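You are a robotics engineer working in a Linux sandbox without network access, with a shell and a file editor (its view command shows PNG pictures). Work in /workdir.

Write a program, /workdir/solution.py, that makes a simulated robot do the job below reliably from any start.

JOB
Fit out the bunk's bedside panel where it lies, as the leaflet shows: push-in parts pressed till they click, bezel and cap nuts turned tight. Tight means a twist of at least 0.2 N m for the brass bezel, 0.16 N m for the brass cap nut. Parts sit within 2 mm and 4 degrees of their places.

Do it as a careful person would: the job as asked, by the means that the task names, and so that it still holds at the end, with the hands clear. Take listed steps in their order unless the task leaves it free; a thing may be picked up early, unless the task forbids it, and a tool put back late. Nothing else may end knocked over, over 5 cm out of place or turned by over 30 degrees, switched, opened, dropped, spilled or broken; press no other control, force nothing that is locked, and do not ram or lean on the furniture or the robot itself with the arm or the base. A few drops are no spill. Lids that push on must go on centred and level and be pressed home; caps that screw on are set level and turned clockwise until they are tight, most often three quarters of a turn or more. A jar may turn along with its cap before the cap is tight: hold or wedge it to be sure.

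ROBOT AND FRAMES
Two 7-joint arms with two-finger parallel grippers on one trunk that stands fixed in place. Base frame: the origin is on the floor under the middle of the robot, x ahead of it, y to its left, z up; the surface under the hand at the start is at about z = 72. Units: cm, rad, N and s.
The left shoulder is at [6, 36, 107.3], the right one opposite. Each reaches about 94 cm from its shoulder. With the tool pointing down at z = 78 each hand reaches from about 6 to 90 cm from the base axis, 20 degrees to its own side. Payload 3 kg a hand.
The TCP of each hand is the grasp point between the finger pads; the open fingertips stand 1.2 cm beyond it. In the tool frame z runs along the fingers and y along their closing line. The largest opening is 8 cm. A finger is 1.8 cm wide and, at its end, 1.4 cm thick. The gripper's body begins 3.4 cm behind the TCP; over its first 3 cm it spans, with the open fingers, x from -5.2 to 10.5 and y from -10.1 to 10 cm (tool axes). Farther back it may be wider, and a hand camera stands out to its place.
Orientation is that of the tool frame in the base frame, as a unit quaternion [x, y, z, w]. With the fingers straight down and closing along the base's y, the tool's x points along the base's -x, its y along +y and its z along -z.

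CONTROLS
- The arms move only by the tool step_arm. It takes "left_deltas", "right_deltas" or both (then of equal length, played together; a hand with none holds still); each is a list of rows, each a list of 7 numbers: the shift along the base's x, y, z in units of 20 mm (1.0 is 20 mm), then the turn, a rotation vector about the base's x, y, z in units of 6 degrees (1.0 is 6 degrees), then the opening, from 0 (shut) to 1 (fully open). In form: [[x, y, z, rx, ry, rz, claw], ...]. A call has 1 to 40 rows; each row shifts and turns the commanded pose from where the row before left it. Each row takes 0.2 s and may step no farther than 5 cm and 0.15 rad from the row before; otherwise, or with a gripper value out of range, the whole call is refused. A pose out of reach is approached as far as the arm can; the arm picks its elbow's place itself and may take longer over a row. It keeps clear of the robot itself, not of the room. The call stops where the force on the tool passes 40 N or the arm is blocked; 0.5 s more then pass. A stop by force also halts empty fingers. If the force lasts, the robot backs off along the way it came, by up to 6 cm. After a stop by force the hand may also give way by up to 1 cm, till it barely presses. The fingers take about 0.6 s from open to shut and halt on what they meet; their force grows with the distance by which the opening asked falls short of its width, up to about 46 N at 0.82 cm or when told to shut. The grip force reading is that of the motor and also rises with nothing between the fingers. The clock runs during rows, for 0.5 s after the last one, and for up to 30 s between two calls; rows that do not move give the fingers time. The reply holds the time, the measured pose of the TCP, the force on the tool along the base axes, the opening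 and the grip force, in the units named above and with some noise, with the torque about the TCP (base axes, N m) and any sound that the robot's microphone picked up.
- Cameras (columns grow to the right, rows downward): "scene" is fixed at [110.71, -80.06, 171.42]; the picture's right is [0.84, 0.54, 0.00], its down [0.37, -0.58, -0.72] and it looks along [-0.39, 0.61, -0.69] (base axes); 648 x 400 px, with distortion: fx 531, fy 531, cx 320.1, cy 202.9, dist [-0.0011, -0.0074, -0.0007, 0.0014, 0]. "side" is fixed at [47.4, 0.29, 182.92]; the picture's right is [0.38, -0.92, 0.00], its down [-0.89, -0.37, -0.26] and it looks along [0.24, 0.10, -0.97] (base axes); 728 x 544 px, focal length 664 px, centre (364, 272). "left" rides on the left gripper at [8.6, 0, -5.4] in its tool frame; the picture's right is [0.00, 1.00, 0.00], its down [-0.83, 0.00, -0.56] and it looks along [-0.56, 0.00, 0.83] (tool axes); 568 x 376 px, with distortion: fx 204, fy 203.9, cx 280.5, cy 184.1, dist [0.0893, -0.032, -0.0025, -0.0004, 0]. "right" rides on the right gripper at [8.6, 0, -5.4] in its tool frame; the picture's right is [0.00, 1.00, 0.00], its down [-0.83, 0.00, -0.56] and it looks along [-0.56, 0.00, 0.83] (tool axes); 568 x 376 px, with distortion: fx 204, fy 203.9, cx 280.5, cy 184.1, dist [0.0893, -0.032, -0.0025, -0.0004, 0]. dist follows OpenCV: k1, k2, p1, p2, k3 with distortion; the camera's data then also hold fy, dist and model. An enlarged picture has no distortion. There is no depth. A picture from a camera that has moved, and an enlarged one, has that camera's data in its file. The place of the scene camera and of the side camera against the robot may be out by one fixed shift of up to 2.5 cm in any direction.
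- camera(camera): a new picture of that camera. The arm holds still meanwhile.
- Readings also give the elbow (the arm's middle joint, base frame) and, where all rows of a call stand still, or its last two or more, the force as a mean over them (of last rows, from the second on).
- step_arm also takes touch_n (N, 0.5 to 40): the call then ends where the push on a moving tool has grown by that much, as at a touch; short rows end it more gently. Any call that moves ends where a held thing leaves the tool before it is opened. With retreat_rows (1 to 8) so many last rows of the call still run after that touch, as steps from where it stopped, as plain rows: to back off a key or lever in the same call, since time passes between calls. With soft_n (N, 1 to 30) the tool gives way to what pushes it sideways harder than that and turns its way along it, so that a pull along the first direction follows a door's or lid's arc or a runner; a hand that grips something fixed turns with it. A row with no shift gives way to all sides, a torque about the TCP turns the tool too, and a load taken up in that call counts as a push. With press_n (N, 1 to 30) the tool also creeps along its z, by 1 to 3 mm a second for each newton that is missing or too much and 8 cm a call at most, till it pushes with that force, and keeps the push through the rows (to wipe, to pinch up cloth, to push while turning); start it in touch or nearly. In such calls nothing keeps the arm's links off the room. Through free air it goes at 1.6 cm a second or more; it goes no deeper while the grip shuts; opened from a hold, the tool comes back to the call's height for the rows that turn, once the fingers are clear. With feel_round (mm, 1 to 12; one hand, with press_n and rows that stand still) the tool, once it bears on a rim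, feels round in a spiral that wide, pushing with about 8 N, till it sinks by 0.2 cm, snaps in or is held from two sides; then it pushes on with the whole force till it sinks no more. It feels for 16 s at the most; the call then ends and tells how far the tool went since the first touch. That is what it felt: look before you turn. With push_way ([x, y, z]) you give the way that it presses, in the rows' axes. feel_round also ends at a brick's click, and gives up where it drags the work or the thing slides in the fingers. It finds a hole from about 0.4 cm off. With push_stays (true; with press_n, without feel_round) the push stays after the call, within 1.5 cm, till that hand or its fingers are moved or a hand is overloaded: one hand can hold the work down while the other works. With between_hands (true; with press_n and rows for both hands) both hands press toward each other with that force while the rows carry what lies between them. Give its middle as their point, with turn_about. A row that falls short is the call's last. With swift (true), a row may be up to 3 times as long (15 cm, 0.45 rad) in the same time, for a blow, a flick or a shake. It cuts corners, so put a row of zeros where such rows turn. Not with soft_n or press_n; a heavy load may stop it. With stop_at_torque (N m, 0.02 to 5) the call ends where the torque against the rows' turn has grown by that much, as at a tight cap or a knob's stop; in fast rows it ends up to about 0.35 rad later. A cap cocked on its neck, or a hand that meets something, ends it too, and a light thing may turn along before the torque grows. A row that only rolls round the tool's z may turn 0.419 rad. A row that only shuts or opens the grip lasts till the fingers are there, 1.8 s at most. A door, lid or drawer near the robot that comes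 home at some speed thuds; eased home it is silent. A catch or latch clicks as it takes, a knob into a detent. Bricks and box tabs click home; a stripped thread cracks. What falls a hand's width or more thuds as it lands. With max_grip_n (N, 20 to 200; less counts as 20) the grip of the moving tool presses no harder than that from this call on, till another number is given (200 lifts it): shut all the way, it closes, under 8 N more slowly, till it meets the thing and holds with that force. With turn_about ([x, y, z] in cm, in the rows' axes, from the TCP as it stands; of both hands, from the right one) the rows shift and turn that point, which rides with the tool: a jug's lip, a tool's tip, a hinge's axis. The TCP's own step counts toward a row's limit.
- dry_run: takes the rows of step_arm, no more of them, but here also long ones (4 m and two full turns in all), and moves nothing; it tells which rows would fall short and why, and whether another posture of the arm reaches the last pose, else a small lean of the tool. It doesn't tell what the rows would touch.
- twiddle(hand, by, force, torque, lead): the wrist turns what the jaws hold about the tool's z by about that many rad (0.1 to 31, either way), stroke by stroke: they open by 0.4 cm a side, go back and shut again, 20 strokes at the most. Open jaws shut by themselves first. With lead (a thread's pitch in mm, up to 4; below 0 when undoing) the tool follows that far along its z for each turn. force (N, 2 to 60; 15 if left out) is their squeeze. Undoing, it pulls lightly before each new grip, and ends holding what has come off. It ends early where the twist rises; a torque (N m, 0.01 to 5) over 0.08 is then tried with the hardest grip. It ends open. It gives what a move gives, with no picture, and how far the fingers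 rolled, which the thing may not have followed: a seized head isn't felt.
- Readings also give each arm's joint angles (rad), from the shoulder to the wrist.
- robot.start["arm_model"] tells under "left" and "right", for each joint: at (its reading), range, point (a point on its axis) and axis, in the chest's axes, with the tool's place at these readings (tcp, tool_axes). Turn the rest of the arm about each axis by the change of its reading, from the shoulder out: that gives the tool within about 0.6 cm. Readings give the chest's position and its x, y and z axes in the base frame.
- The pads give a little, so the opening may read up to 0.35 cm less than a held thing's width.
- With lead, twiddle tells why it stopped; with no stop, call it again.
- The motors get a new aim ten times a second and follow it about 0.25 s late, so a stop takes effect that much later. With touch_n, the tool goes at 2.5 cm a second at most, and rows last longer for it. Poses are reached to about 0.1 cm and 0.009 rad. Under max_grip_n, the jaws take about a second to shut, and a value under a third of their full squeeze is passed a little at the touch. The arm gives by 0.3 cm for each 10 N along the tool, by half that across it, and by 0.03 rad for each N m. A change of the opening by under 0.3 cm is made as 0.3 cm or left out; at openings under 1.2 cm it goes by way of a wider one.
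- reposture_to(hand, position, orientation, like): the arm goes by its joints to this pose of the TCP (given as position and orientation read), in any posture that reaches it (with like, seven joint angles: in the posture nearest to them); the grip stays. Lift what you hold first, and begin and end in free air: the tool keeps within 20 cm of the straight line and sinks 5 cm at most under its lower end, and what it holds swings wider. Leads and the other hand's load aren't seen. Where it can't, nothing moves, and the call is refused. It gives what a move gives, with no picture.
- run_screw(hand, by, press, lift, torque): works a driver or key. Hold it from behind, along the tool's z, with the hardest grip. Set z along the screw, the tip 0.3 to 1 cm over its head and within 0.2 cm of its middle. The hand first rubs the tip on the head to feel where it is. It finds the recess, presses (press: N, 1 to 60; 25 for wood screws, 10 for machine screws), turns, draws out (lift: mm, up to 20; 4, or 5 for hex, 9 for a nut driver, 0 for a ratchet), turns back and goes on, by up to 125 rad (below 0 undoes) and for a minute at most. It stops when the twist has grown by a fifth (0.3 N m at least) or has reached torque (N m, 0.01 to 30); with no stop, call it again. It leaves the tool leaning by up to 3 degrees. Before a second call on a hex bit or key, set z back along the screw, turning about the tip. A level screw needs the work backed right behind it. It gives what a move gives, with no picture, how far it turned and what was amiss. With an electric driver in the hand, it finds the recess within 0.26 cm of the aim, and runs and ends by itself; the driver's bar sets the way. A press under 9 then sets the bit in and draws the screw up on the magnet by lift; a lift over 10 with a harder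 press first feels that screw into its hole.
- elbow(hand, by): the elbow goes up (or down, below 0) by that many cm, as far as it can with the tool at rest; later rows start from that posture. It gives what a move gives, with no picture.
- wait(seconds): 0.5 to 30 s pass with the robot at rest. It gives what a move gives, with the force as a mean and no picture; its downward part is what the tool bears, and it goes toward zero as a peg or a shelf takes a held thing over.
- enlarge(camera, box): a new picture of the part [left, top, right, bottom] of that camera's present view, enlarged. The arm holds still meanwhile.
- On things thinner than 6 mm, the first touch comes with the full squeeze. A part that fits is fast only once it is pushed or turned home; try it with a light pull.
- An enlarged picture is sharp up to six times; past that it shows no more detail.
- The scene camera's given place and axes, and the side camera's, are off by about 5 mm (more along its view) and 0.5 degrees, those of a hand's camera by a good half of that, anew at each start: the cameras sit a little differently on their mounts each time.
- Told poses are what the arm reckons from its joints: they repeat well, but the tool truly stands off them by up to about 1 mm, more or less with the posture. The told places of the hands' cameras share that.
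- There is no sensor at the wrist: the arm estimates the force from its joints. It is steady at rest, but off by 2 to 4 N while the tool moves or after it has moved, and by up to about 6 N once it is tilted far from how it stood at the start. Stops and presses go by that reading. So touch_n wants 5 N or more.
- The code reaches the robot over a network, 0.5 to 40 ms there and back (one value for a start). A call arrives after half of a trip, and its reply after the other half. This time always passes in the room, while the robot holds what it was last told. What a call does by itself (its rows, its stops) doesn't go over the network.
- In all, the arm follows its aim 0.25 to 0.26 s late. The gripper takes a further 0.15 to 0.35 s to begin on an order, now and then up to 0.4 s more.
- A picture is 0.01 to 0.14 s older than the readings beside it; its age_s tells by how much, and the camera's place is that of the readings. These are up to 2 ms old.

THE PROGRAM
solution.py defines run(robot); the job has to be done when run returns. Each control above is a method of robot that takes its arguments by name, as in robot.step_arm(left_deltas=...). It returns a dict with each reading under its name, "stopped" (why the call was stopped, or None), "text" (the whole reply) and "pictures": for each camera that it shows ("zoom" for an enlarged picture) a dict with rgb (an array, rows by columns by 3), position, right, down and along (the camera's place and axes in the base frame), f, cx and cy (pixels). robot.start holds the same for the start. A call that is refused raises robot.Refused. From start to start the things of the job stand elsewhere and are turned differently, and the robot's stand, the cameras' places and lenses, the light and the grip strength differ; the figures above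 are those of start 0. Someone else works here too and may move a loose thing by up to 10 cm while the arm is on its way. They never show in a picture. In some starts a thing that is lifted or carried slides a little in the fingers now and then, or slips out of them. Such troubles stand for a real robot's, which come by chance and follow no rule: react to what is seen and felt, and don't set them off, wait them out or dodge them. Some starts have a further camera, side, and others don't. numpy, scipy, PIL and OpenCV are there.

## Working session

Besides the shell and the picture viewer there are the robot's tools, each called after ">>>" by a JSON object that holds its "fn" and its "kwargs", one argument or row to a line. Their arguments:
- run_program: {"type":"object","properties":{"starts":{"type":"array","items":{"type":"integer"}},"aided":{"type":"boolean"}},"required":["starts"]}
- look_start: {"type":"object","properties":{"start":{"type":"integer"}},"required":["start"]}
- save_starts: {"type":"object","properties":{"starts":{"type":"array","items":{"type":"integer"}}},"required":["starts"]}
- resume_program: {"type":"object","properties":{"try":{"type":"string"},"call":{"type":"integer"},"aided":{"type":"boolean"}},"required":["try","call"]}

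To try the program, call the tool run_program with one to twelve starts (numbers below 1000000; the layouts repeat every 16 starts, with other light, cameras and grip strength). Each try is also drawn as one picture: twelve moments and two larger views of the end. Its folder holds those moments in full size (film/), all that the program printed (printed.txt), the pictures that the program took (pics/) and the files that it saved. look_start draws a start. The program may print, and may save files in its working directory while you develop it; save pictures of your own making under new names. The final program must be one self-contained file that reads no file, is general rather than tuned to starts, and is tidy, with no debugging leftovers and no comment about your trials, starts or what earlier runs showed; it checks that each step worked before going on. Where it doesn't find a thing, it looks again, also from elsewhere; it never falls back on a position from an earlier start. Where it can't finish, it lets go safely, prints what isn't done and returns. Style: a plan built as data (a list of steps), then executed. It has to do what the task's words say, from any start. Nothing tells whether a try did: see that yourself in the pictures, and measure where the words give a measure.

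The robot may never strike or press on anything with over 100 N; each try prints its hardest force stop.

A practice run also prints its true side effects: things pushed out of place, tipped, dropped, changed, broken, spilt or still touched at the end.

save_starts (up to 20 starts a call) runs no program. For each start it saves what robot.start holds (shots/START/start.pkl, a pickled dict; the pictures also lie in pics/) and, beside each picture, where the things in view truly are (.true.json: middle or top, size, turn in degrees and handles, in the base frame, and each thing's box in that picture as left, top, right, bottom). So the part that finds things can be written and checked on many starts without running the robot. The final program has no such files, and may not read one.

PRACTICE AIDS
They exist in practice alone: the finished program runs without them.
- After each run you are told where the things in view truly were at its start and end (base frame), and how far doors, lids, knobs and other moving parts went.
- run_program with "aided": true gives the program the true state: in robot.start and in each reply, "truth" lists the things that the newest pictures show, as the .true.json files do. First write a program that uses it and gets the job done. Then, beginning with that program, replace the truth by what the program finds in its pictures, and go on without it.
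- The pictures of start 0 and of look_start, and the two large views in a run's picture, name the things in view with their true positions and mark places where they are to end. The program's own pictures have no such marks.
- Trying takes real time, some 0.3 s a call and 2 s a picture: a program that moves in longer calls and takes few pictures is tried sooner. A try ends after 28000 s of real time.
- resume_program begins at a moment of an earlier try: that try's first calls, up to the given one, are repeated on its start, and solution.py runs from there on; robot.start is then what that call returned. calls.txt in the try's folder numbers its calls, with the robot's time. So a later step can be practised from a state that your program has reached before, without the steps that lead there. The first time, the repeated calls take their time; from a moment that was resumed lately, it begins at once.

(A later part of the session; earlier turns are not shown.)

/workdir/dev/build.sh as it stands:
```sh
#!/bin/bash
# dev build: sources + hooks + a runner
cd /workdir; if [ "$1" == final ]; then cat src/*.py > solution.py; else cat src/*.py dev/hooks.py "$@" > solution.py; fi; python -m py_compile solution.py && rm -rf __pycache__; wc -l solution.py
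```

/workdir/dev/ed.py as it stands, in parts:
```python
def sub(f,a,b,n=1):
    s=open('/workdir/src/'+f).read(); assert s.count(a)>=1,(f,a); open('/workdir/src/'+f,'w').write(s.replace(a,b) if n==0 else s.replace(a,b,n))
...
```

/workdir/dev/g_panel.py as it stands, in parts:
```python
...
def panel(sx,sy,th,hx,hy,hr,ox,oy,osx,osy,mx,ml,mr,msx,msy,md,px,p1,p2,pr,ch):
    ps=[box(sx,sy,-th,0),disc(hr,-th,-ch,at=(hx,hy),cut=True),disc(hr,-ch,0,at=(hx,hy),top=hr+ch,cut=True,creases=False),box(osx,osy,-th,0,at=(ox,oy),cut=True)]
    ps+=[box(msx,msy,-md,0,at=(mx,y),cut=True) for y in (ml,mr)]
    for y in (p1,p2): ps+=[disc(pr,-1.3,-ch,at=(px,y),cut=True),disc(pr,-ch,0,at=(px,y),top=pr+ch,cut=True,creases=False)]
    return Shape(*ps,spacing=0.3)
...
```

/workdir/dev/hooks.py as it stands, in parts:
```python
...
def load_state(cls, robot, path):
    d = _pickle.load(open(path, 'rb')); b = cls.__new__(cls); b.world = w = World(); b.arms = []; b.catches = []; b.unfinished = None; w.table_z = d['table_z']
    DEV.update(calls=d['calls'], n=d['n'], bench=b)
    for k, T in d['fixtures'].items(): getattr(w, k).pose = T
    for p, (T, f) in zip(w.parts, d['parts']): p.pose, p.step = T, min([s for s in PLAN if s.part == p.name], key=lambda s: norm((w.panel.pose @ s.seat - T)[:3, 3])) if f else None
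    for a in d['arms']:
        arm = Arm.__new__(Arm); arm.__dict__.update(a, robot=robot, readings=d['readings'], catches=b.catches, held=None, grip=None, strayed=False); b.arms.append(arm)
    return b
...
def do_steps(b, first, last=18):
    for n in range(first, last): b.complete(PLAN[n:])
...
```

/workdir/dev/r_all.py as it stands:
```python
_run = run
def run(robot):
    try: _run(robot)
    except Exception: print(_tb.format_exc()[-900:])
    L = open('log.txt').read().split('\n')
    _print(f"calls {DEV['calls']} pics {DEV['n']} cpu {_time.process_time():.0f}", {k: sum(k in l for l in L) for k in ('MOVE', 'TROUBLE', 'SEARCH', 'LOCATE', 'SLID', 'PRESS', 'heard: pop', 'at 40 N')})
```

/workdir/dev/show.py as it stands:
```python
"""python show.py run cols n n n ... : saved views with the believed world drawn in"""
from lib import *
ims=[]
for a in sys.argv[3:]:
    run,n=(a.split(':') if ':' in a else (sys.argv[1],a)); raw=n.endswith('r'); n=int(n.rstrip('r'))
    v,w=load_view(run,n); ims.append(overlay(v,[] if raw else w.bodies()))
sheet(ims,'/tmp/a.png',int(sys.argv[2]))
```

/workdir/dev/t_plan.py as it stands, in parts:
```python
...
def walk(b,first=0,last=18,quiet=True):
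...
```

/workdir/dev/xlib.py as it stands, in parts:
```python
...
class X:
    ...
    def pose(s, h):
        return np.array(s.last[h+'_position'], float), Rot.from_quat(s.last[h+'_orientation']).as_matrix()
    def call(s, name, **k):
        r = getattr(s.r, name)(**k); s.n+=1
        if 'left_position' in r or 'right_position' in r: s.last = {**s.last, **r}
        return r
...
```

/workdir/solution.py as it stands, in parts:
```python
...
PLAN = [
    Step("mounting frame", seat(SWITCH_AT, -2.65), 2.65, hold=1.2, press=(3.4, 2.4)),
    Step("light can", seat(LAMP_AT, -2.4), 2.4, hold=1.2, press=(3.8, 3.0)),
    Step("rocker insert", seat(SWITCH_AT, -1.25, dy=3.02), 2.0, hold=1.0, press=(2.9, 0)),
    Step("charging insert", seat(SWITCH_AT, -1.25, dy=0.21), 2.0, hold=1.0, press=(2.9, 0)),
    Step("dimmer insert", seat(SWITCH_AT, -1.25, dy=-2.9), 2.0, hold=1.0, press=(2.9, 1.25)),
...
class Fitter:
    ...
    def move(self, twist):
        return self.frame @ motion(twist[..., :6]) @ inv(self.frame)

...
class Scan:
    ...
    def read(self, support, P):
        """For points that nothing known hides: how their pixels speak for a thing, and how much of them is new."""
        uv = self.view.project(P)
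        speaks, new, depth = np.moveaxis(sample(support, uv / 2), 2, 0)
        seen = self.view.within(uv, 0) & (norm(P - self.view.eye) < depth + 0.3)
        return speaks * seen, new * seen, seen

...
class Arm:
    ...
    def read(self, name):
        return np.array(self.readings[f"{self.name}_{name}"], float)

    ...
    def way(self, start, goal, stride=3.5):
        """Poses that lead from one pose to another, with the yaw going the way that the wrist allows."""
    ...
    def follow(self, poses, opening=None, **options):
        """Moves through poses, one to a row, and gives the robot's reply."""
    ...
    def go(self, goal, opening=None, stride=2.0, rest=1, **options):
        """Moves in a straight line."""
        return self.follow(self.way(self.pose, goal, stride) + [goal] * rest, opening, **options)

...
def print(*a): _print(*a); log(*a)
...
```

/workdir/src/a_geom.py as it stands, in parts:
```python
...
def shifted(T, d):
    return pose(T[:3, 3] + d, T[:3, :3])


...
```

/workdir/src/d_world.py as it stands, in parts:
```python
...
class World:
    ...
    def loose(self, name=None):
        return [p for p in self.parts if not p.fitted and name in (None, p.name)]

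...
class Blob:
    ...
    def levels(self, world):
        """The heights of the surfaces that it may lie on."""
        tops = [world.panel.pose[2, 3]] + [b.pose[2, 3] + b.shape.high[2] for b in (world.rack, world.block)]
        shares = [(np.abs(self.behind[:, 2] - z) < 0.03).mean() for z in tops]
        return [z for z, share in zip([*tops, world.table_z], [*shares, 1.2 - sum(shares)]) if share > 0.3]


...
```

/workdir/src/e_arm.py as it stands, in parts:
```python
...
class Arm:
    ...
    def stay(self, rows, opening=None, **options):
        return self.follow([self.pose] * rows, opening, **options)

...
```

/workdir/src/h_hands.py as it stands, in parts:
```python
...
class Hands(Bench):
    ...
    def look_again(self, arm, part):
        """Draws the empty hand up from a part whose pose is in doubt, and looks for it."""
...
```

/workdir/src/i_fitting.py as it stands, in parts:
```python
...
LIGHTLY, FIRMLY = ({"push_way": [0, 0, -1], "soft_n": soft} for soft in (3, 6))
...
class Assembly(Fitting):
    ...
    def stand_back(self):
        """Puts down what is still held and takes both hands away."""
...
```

View /tmp/a.png

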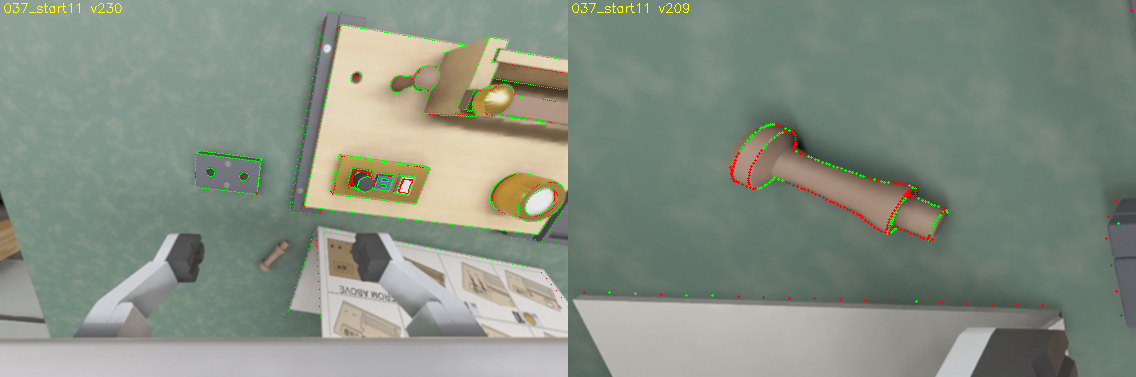

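```bash
cd /workdir && grep -A4 "DROPPED" runs/037_start12/log.txt | cut -c1-120 | tail -3; cat > dev/r_tmp.py <<'E'
def run(robot):
    run_, state, step, spot = ('037_start12', 's15', 15, (67.14, -8.5, 85.8)) if robot.start['right_position'][1] < -5 else ('037_start4', 's15', 15, (66.66, -0.72, 85.9))
    b = load_state(Assembly, robot, f'/workdir/runs/{run_}/{state}.state'); w = b.world
    arm = b.arms[1]; arm.call('wait', seconds=0.5); arm.parked = False; b.arms[0].parked = True
    part = w.loose('brass cap nut')[0]; part.former = part.pose; part.pose = pose(spot)
    arm.stay(3, 3.4); b.look_again(arm, part)
    do_steps(b, step, step + 1); b.stand_back()
E
dev/build.sh dev/r_tmp.py dev/r_all.py
```

```text
TROUBLE in enter : the brass cap nut slipped out of the fingers
RECOVER
   #585 1266s r step10  -> [67.15 -8.51 86.59] y-29.8 t-0.1 r0.2 w0.00 F[-0.9 -1.3  0. ] M[ 0.07 -0.18  0.12] 
2455 solution.py
```

>>> {"fn": "resume_program", "kwargs": {
  "try": "037_start12",
  "call": 585
}}

```text
start 12: the program ran to its end; ended at 1525 s after 44 calls; force stops 0; side effects: none; picture: runs/038_start12/film.png
truly, at the start (base frame, cm): opal lens middle [78.8, 44.6, 72.6], turned 3.0 degrees; ledge board middle [83.4, 28.5, 74.9], turned -90.0 degrees; book bar middle [56.8, 8.0, 72.5], turned -87.0 degrees; light can middle [62.5, 26.9, 73.9], turned -85.0 degrees; lamp module middle [58.7, 38.7, 73.4], turned -78.0 degrees; brass bezel middle [67.1, 42.9, 73.5], turned -180.0 degrees; mounting frame middle [60.3, -31.3, 73.7], turned -79.0 degrees; rocker insert middle [66.0, -50.9, 72.8], turned 55.0 degrees; charging insert middle [88.5, -45.8, 73.0], turned 96.0 degrees; dimmer insert middle [74.6, -53.4, 73.2], turned 40.0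 degrees; switch cover middle [64.5, -43.2, 72.6], turned 14.0 degrees; dimmer knob middle [54.3, -25.5, 72.8], turned -5.0 degrees; left ledge bracket middle [75.9, 33.5, 76.7], turned -90.0 degrees; brass cap nut middle [90.1, -36.6, 72.9], turned -39.0 degrees; right ledge bracket middle [75.9, 23.5, 76.7], turned -90.0 degrees; brass cap nut middle [53.9, -18.3, 72.9], turned 45.0 degrees
truly, at the end (base frame, cm): opal lens middle [76.9, 6.9, 77.4], turned -102.0 degrees; ledge board middle [63.2, 1.6, 77.6], turned -90.0 degrees; book bar middle [67.2, 1.5, 80.6], turned -90.0 degrees; light can middle [77.0, 6.9, 74.6], turned -129.0 degrees; lamp module middle [77.0, 6.9, 76.1], turned -90.0 degrees; brass bezel middle [77.0, 6.9, 76.9], turned -132.0 degrees; mounting frame middle [77.4, -12.6, 74.2], turned -90.0 degrees; rocker insert middle [77.4, -9.6, 75.4], turned 90.0 degrees; charging insert middle [77.4, -12.4, 75.4], turned -90.0 degrees; dimmer insert middle [77.4, -15.5, 75.9], turned -90.0 degrees; switch cover middle [77.4, -12.6, 75.7], turned -90.0 degrees; dimmer knob middle [77.4, -15.5, 77.6], turned -33.0 degrees; left ledge bracket middle [65.2, 11.5, 78.0], turned -90.0 degrees; brass cap nut middle [67.2, -8.5, 82.0], turned 121.0 degrees; right ledge bracket middle [65.2, -8.5, 78.0], turned -90.0 degrees; brass cap nut middle [67.2, 11.5, 82.0], turned 110.0 degrees
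calls 595 pics 142 cpu 19 {'MOVE': 1, 'TROUBLE': 0, 'SEARCH': 1, 'LOCATE': 1, 'SLID': 0, 'PRESS': 0, 'heard: pop': 0, 'at 40 N': 0}
```

>>> {"fn": "resume_program", "kwargs": {
  "try": "037_start4",
  "call": 664
}}

```text
start 4: the program ran to its end; ended at 1909 s after 119 calls; force stops 0; side effects: none; picture: runs/039_start4/film.png
truly, at the start (base frame, cm): opal lens middle [65.0, 32.4, 72.6], turned -151.0 degrees; ledge board middle [83.4, 38.5, 74.9], turned -90.0 degrees; book bar middle [56.2, 3.2, 72.5], turned -94.0 degrees; light can middle [55.3, 35.4, 73.9], turned 91.0 degrees; lamp module middle [54.7, 24.8, 73.4], turned -133.0 degrees; brass bezel middle [70.0, 54.1, 73.5], turned -57.0 degrees; mounting frame middle [80.2, -41.1, 73.7], turned 83.0 degrees; rocker insert middle [62.1, -30.0, 72.8], turned 47.0 degrees; charging insert middle [70.4, -43.3, 73.0], turned -5.0 degrees; dimmer insert middle [60.4, -35.7, 73.2], turned 107.0 degrees; switch cover middle [70.5, -21.4, 72.6], turned 3.0 degrees; dimmer knob middle [71.6, -29.5, 72.8], turned -53.0 degrees; left ledge bracket middle [75.9, 43.5, 76.7], turned -90.0 degrees; brass cap nut middle [57.3, -14.2, 72.9], turned 9.0 degrees; right ledge bracket middle [75.9, 33.5, 76.7], turned -90.0 degrees; brass cap nut middle [69.9, -14.9, 72.9], turned 32.0 degrees
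truly, at the end (base frame, cm): opal lens middle [77.0, 17.1, 77.4], turned 44.0 degrees; ledge board middle [63.3, 11.6, 77.6], turned -90.0 degrees; book bar middle [67.3, 11.5, 80.6], turned -90.0 degrees; light can middle [77.1, 17.1, 74.6], turned 31.0 degrees; lamp module middle [77.1, 17.1, 76.1], turned 178.0 degrees; brass bezel middle [77.1, 17.1, 76.9], turned -83.0 degrees; mounting frame middle [77.6, -2.4, 74.2], turned -90.0 degrees; rocker insert middle [77.6, 0.6, 75.4], turned -90.0 degrees; charging insert middle [77.6, -2.2, 75.4], turned -90.0 degrees; dimmer insert middle [77.6, -5.3, 75.9], turned -90.0 degrees; switch cover middle [77.6, -2.4, 75.7], turned -90.0 degrees; dimmer knob middle [77.6, -5.3, 77.6], turned -97.0 degrees; left ledge bracket middle [65.3, 21.6, 78.0], turned -90.0 degrees; brass cap nut middle [67.3, 1.6, 82.0], turned -99.0 degrees; right ledge bracket middle [65.3, 1.6, 78.0], turned -90.0 degrees; brass cap nut middle [67.3, 21.6, 82.0], turned 10.0 degrees
calls 741 pics 182 cpu 79 {'MOVE': 5, 'TROUBLE': 1, 'SEARCH': 1, 'LOCATE': 3, 'SLID': 0, 'PRESS': 0, 'heard: pop': 0, 'at 40 N': 0}
```

```bash
cd /workdir; for r in 037_start12 034_start60; do echo $r; awk '/=== STEP 2 /{f=1} /STATE s3 /{f=0} f' runs/$r/log.txt | grep -E " v[0-9]+ " | awk '{printf "%s %s; ", $2, $4}'; echo; done
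```

```text
037_start12
v047 zoom4.7; v048 zoom5.4; v049 zoom1.0; v050 zoom6.1; v051 zoom3.9; v052 zoom3.8; v053 zoom3.8; v054 zoom5.8; v055 zoom4.7; v056 zoom3.3; v057 zoom5.6; v058 zoom4.5; v059 zoom2.8; v060 zoom3.1; v061 zoom3.8; 
034_start60
v058 zoom4.6; v059 zoom5.4; v060 zoom4.3; v061 zoom5.6; v062 zoom4.4; v063 zoom2.7; v064 zoom3.1; v065 zoom3.9; 
```

```bash
cd /workdir/dev && python show.py 037_start12 2 61r 58r 034_start60:65r 034_start60:62r
```

```text
(no output)
```

View /tmp/a.png

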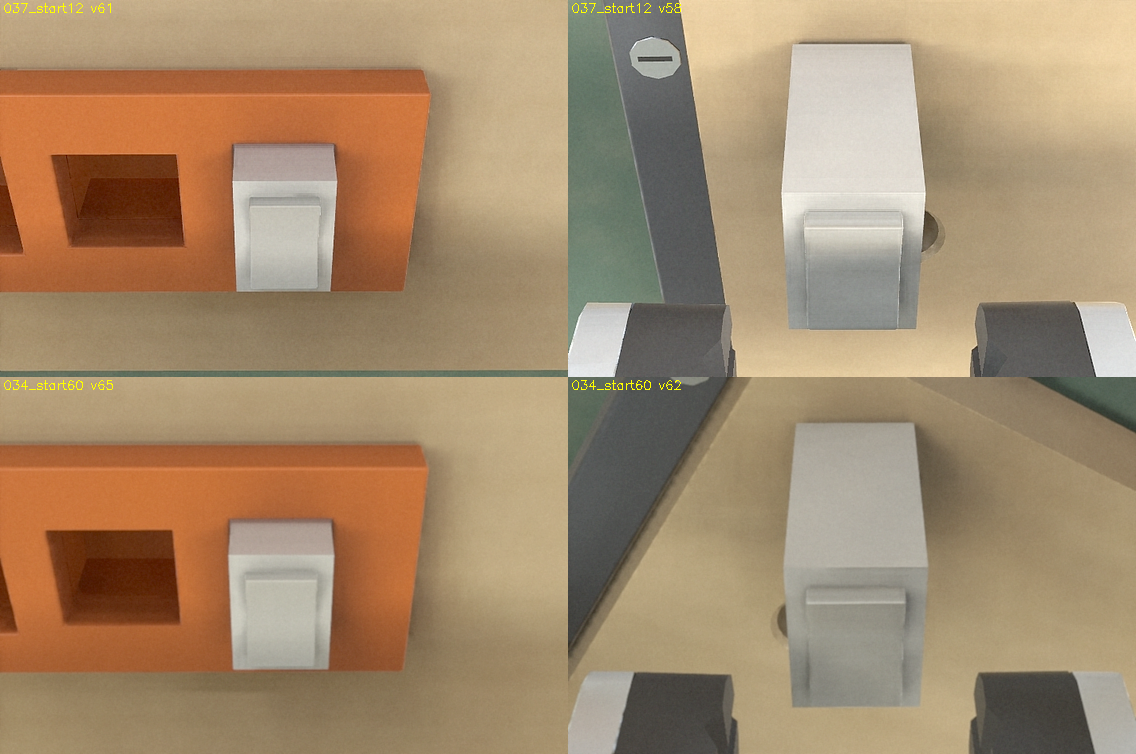

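```bash
cd /workdir && dev/build.sh final && sed -n 1,36p solution.py && awk 'length>124{print FILENAME": "FNR": "length}' solution.py; echo; grep -nE "open\(|pickle|truth|DEV|log\(|TODO|import " solution.py | grep -v "^[0-9]*:\(import\|from\)" ; python - <<'E'
import ast,re,collections
s=open('/workdir/solution.py').read(); t=ast.parse(s)
names=collections.Counter(re.findall(r"[A-Za-z_]\w*",s))
defs=[n.name for n in ast.walk(t) if isinstance(n,(ast.FunctionDef,ast.ClassDef))]
defs+=[x.id for n in t.body if isinstance(n,ast.Assign) for tt in n.targets for x in ast.walk(tt) if isinstance(x,ast.Name)]
defs+=[(a.asname or a.name) for n in t.body if isinstance(n,(ast.Import,ast.ImportFrom)) for a in n.names]
defs+=[n.target.id for n in ast.walk(t) if isinstance(n,ast.AnnAssign)]
print('used once:',[d for d in set(defs) if names[d]<2])
for f in ast.walk(t):
    if isinstance(f,ast.FunctionDef):
        st={x.id for x in ast.walk(f) if isinstance(x,ast.Name) and isinstance(x.ctx,ast.Store)}|{a.arg for a in f.args.args}
        ld={x.id for x in ast.walk(f) if isinstance(x,ast.Name) and isinstance(x.ctx,ast.Load)}
        if u:=st-ld-{'_','self'}: print(f.name,u)
E
grep -nE "#" solution.py | grep -iE "start|run |tri(al|ed)|earlier|seen in" | cut -c1-160
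```

```text
2332 solution.py
import itertools
import re
from contextlib import suppress
from dataclasses import dataclass, field, replace
from functools import cache, cached_property

import cv2
import numpy as np
from scipy.spatial.transform import Rotation

# ---------------------------------------------------------------- geometry

X, Y, Z = np.eye(3)


def unit(v):
    v = np.asarray(v, float)
    return v / np.maximum(np.linalg.norm(v, axis=-1, keepdims=True), 1e-12)


def norm(v):
    return np.linalg.norm(v, axis=-1)


def turn(axis, degrees):
    """The rotation matrix of a turn about an axis."""
    return cv2.Rodrigues(unit(axis) * np.radians(degrees))[0]


def rotvec(R):
    return Rotation.from_matrix(R).as_rotvec()


def pose(p=(0, 0, 0), R=np.eye(3)):
    T = np.eye(4)
    T[:3, :3], T[:3, 3] = R, p
solution.py: 1891: 125
solution.py: 2073: 125

577:        r, g, b = np.moveaxis(np.log((self.levels[1] / self.arm.table_rgb + 0.07) / 1.07), 2, 0)
used once: []
candidates {'i'}
1461:    spare: float = 0.0      # how far above this place the hand may run out of room
```

```bash
cd /workdir && sed -n '1891p;2073p' solution.py; sed -n '/^def candidates/,/^def judged/p' src/d_world.py; grep -nE "  # |^# [^-]" solution.py | cut -d'#' -f2- | cut -c1-110 | tr '\n' '|' | cut -c1-4200
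```

```text
            arm.go(shifted(arm.pose, (move.goal - part.pose)[:3, 3] * [1, 1, 0]), stride=0.3, press_n=7, push_way=[0, 0, -1])
            arm.follow(arm.way(arm.pose, pose(p, R)) + [pose(p, R)] * 2 + circle + [pose(p, R)] * 2, press_n=force, **FIRMLY)
def candidates(scan, blob, name):
    """The best few ways in which a kind of part covers a blob."""
    kind, view = KINDS[name], scan.view
    support, found = scan.support(kind.colour), []
    for z, (i, rest) in itertools.product(blob.levels(scan.world), enumerate(kind.rests)):
        spots = view.on_level(blob.uv, z + apply(rest, kind.shape.middle)[2])[:, :2]
        centre = spots.mean(0)
        reach = np.clip(np.ptp(spots, axis=0) / 2 - 0.3 * kind.shape.radius, 0.8, 5)
        step = max(0.27, np.sqrt(np.prod(reach) / 40))
        shifts = grid(*[spread(-r, r, step) for r in reach], [0])
        spins = kind.round and abs(rest[2, 2]) > 0.99
        yaws = [0] if spins else np.arange(0, 360, 15 if kind.shape.radius < 4 else 6)
        ways = []
        for yaw in yaws:
            body = Body(name, kind.shape, kind.colour, placed(*centre, z, yaw) @ rest)
            scores = scan.cover(body, support, shifts, 250)[0]
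            ways.append((scores.max(), yaw, shifted(body.pose, shifts[scores.argmax()])))
        for _ in range(4):
            if ways:
                score, yaw, T = max(ways, key=lambda way: way[0])
                found.append(Match(name, T, score))
                ways = [way for way in ways if abs(wrapped(way[1] - yaw)) > 60]
    return found


def judged(scans, name, T, *spreads):
 the directions of its own that can point up when it lies; the usual one first| (closing line, points for the TCP), with the widest opening where that is limited| turns after which it fits just as well| motions after which it only looks nearly the same| the part's pose when it is home| how far it goes from first entering until it is home| "click", "lay" or "screw"| how far it has to be in before it may be let go| its height where fingertips can press it home, and their opening for that| mm| Log of red to green, of blue to green and of green, against the table's: the mean, then the spread.| How far a hue in the picture speaks for a thing of a colour; hues that are not named speak against it.| pixels of edge that should show| pixels of edge that do| what is left of the spread of the twist| errors along one edge are not independent| the step of the plan in which it was fitted| how much speaks for each of the ways in which it may have been mistaken| the tool's poses in which gripping it failed| its pose before it was last taken up| whether its pose was found from several sides| thinner ones are fringes along edges| the points of the known surfaces that its pixels hide| they agree only to about a millimetre, so each may shift that far by itself| what is left of its reach| joint 5| joint 6| joint 7, from the middle of its range| points along the axis of joint 6| the part in the hand, and its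 pose in the tool's frame| how much lower a part may come to hang when it slides in the fingers| in the part's frame| the opening with which the fingers come and go| what it goes into| how far it goes into that| how far it has to be in before it may be let go| the step of the plan, if this is its seat| how far above this place the hand may run out of room| the tool's pose in the part's frame| the part's pose there| whether the part may turn as the fingers close| Where a hand looks from: x, y towards its own side, z, its yaw towards its own side, and its tilt.| How a hand looks at a spot: its yaw from the shoulder's bearing towards its own side, its tilt, and how much | for each catch that was heard lately: whether it took or let go| the move that a trouble has broken off| from now on the wooden parts in it count by themselves| from this depth on, a part is past the lead-in of its hole| the height of a long part shows only from the side| it was over its hole, and has most likely dropped in| fingers that have lost their part take that long to shut|
```

```bash
cd /workdir/dev && python - <<'E'
from ed import *
sub('a_geom.py','import itertools\n','''"""Fits out the bunk's bedside panel.

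PLAN lists the parts in the leaflet's order, each with its seat and the way in which it is made fast. The panel and
the parts are found by fitting their shapes to the pictures of the hands' cameras. For each step a planner picks the
arm, the grip and any places where the part is put down to be gripped anew. A step counts as done once the part is
seen in its seat and its click was heard or its torque reached; after a trouble the part is looked for again.
Lengths are in cm, angles in degrees unless they come from the robot, and poses are 4 x 4 matrices.
"""
import itertools
''')
sub('d_world.py','for z, (i, rest) in itertools.product(blob.levels(scan.world), enumerate(kind.rests)):','for z, rest in itertools.product(blob.levels(scan.world), kind.rests):')
sub('h_hands.py','''            arm.go(shifted(arm.pose, (move.goal - part.pose)[:3, 3] * [1, 1, 0]), stride=0.3, press_n=7, push_way=[0, 0, -1])
''','''            goal = shifted(arm.pose, (move.goal - part.pose)[:3, 3] * [1, 1, 0])
            arm.go(goal, stride=0.3, press_n=7, push_way=[0, 0, -1])
''')
sub('i_fitting.py','''            arm.follow(arm.way(arm.pose, pose(p, R)) + [pose(p, R)] * 2 + circle + [pose(p, R)] * 2, press_n=force, **FIRMLY)
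''','''            pause = [pose(p, R)] * 2
            arm.follow(arm.way(arm.pose, pause[0]) + pause + circle + pause, press_n=force, **FIRMLY)
''')
E
cd .. && dev/build.sh final && awk 'length>124' solution.py | wc -l && mkdir -p keep && cp solution.py keep/final_a.py
```

```text
2342 solution.py
0
```

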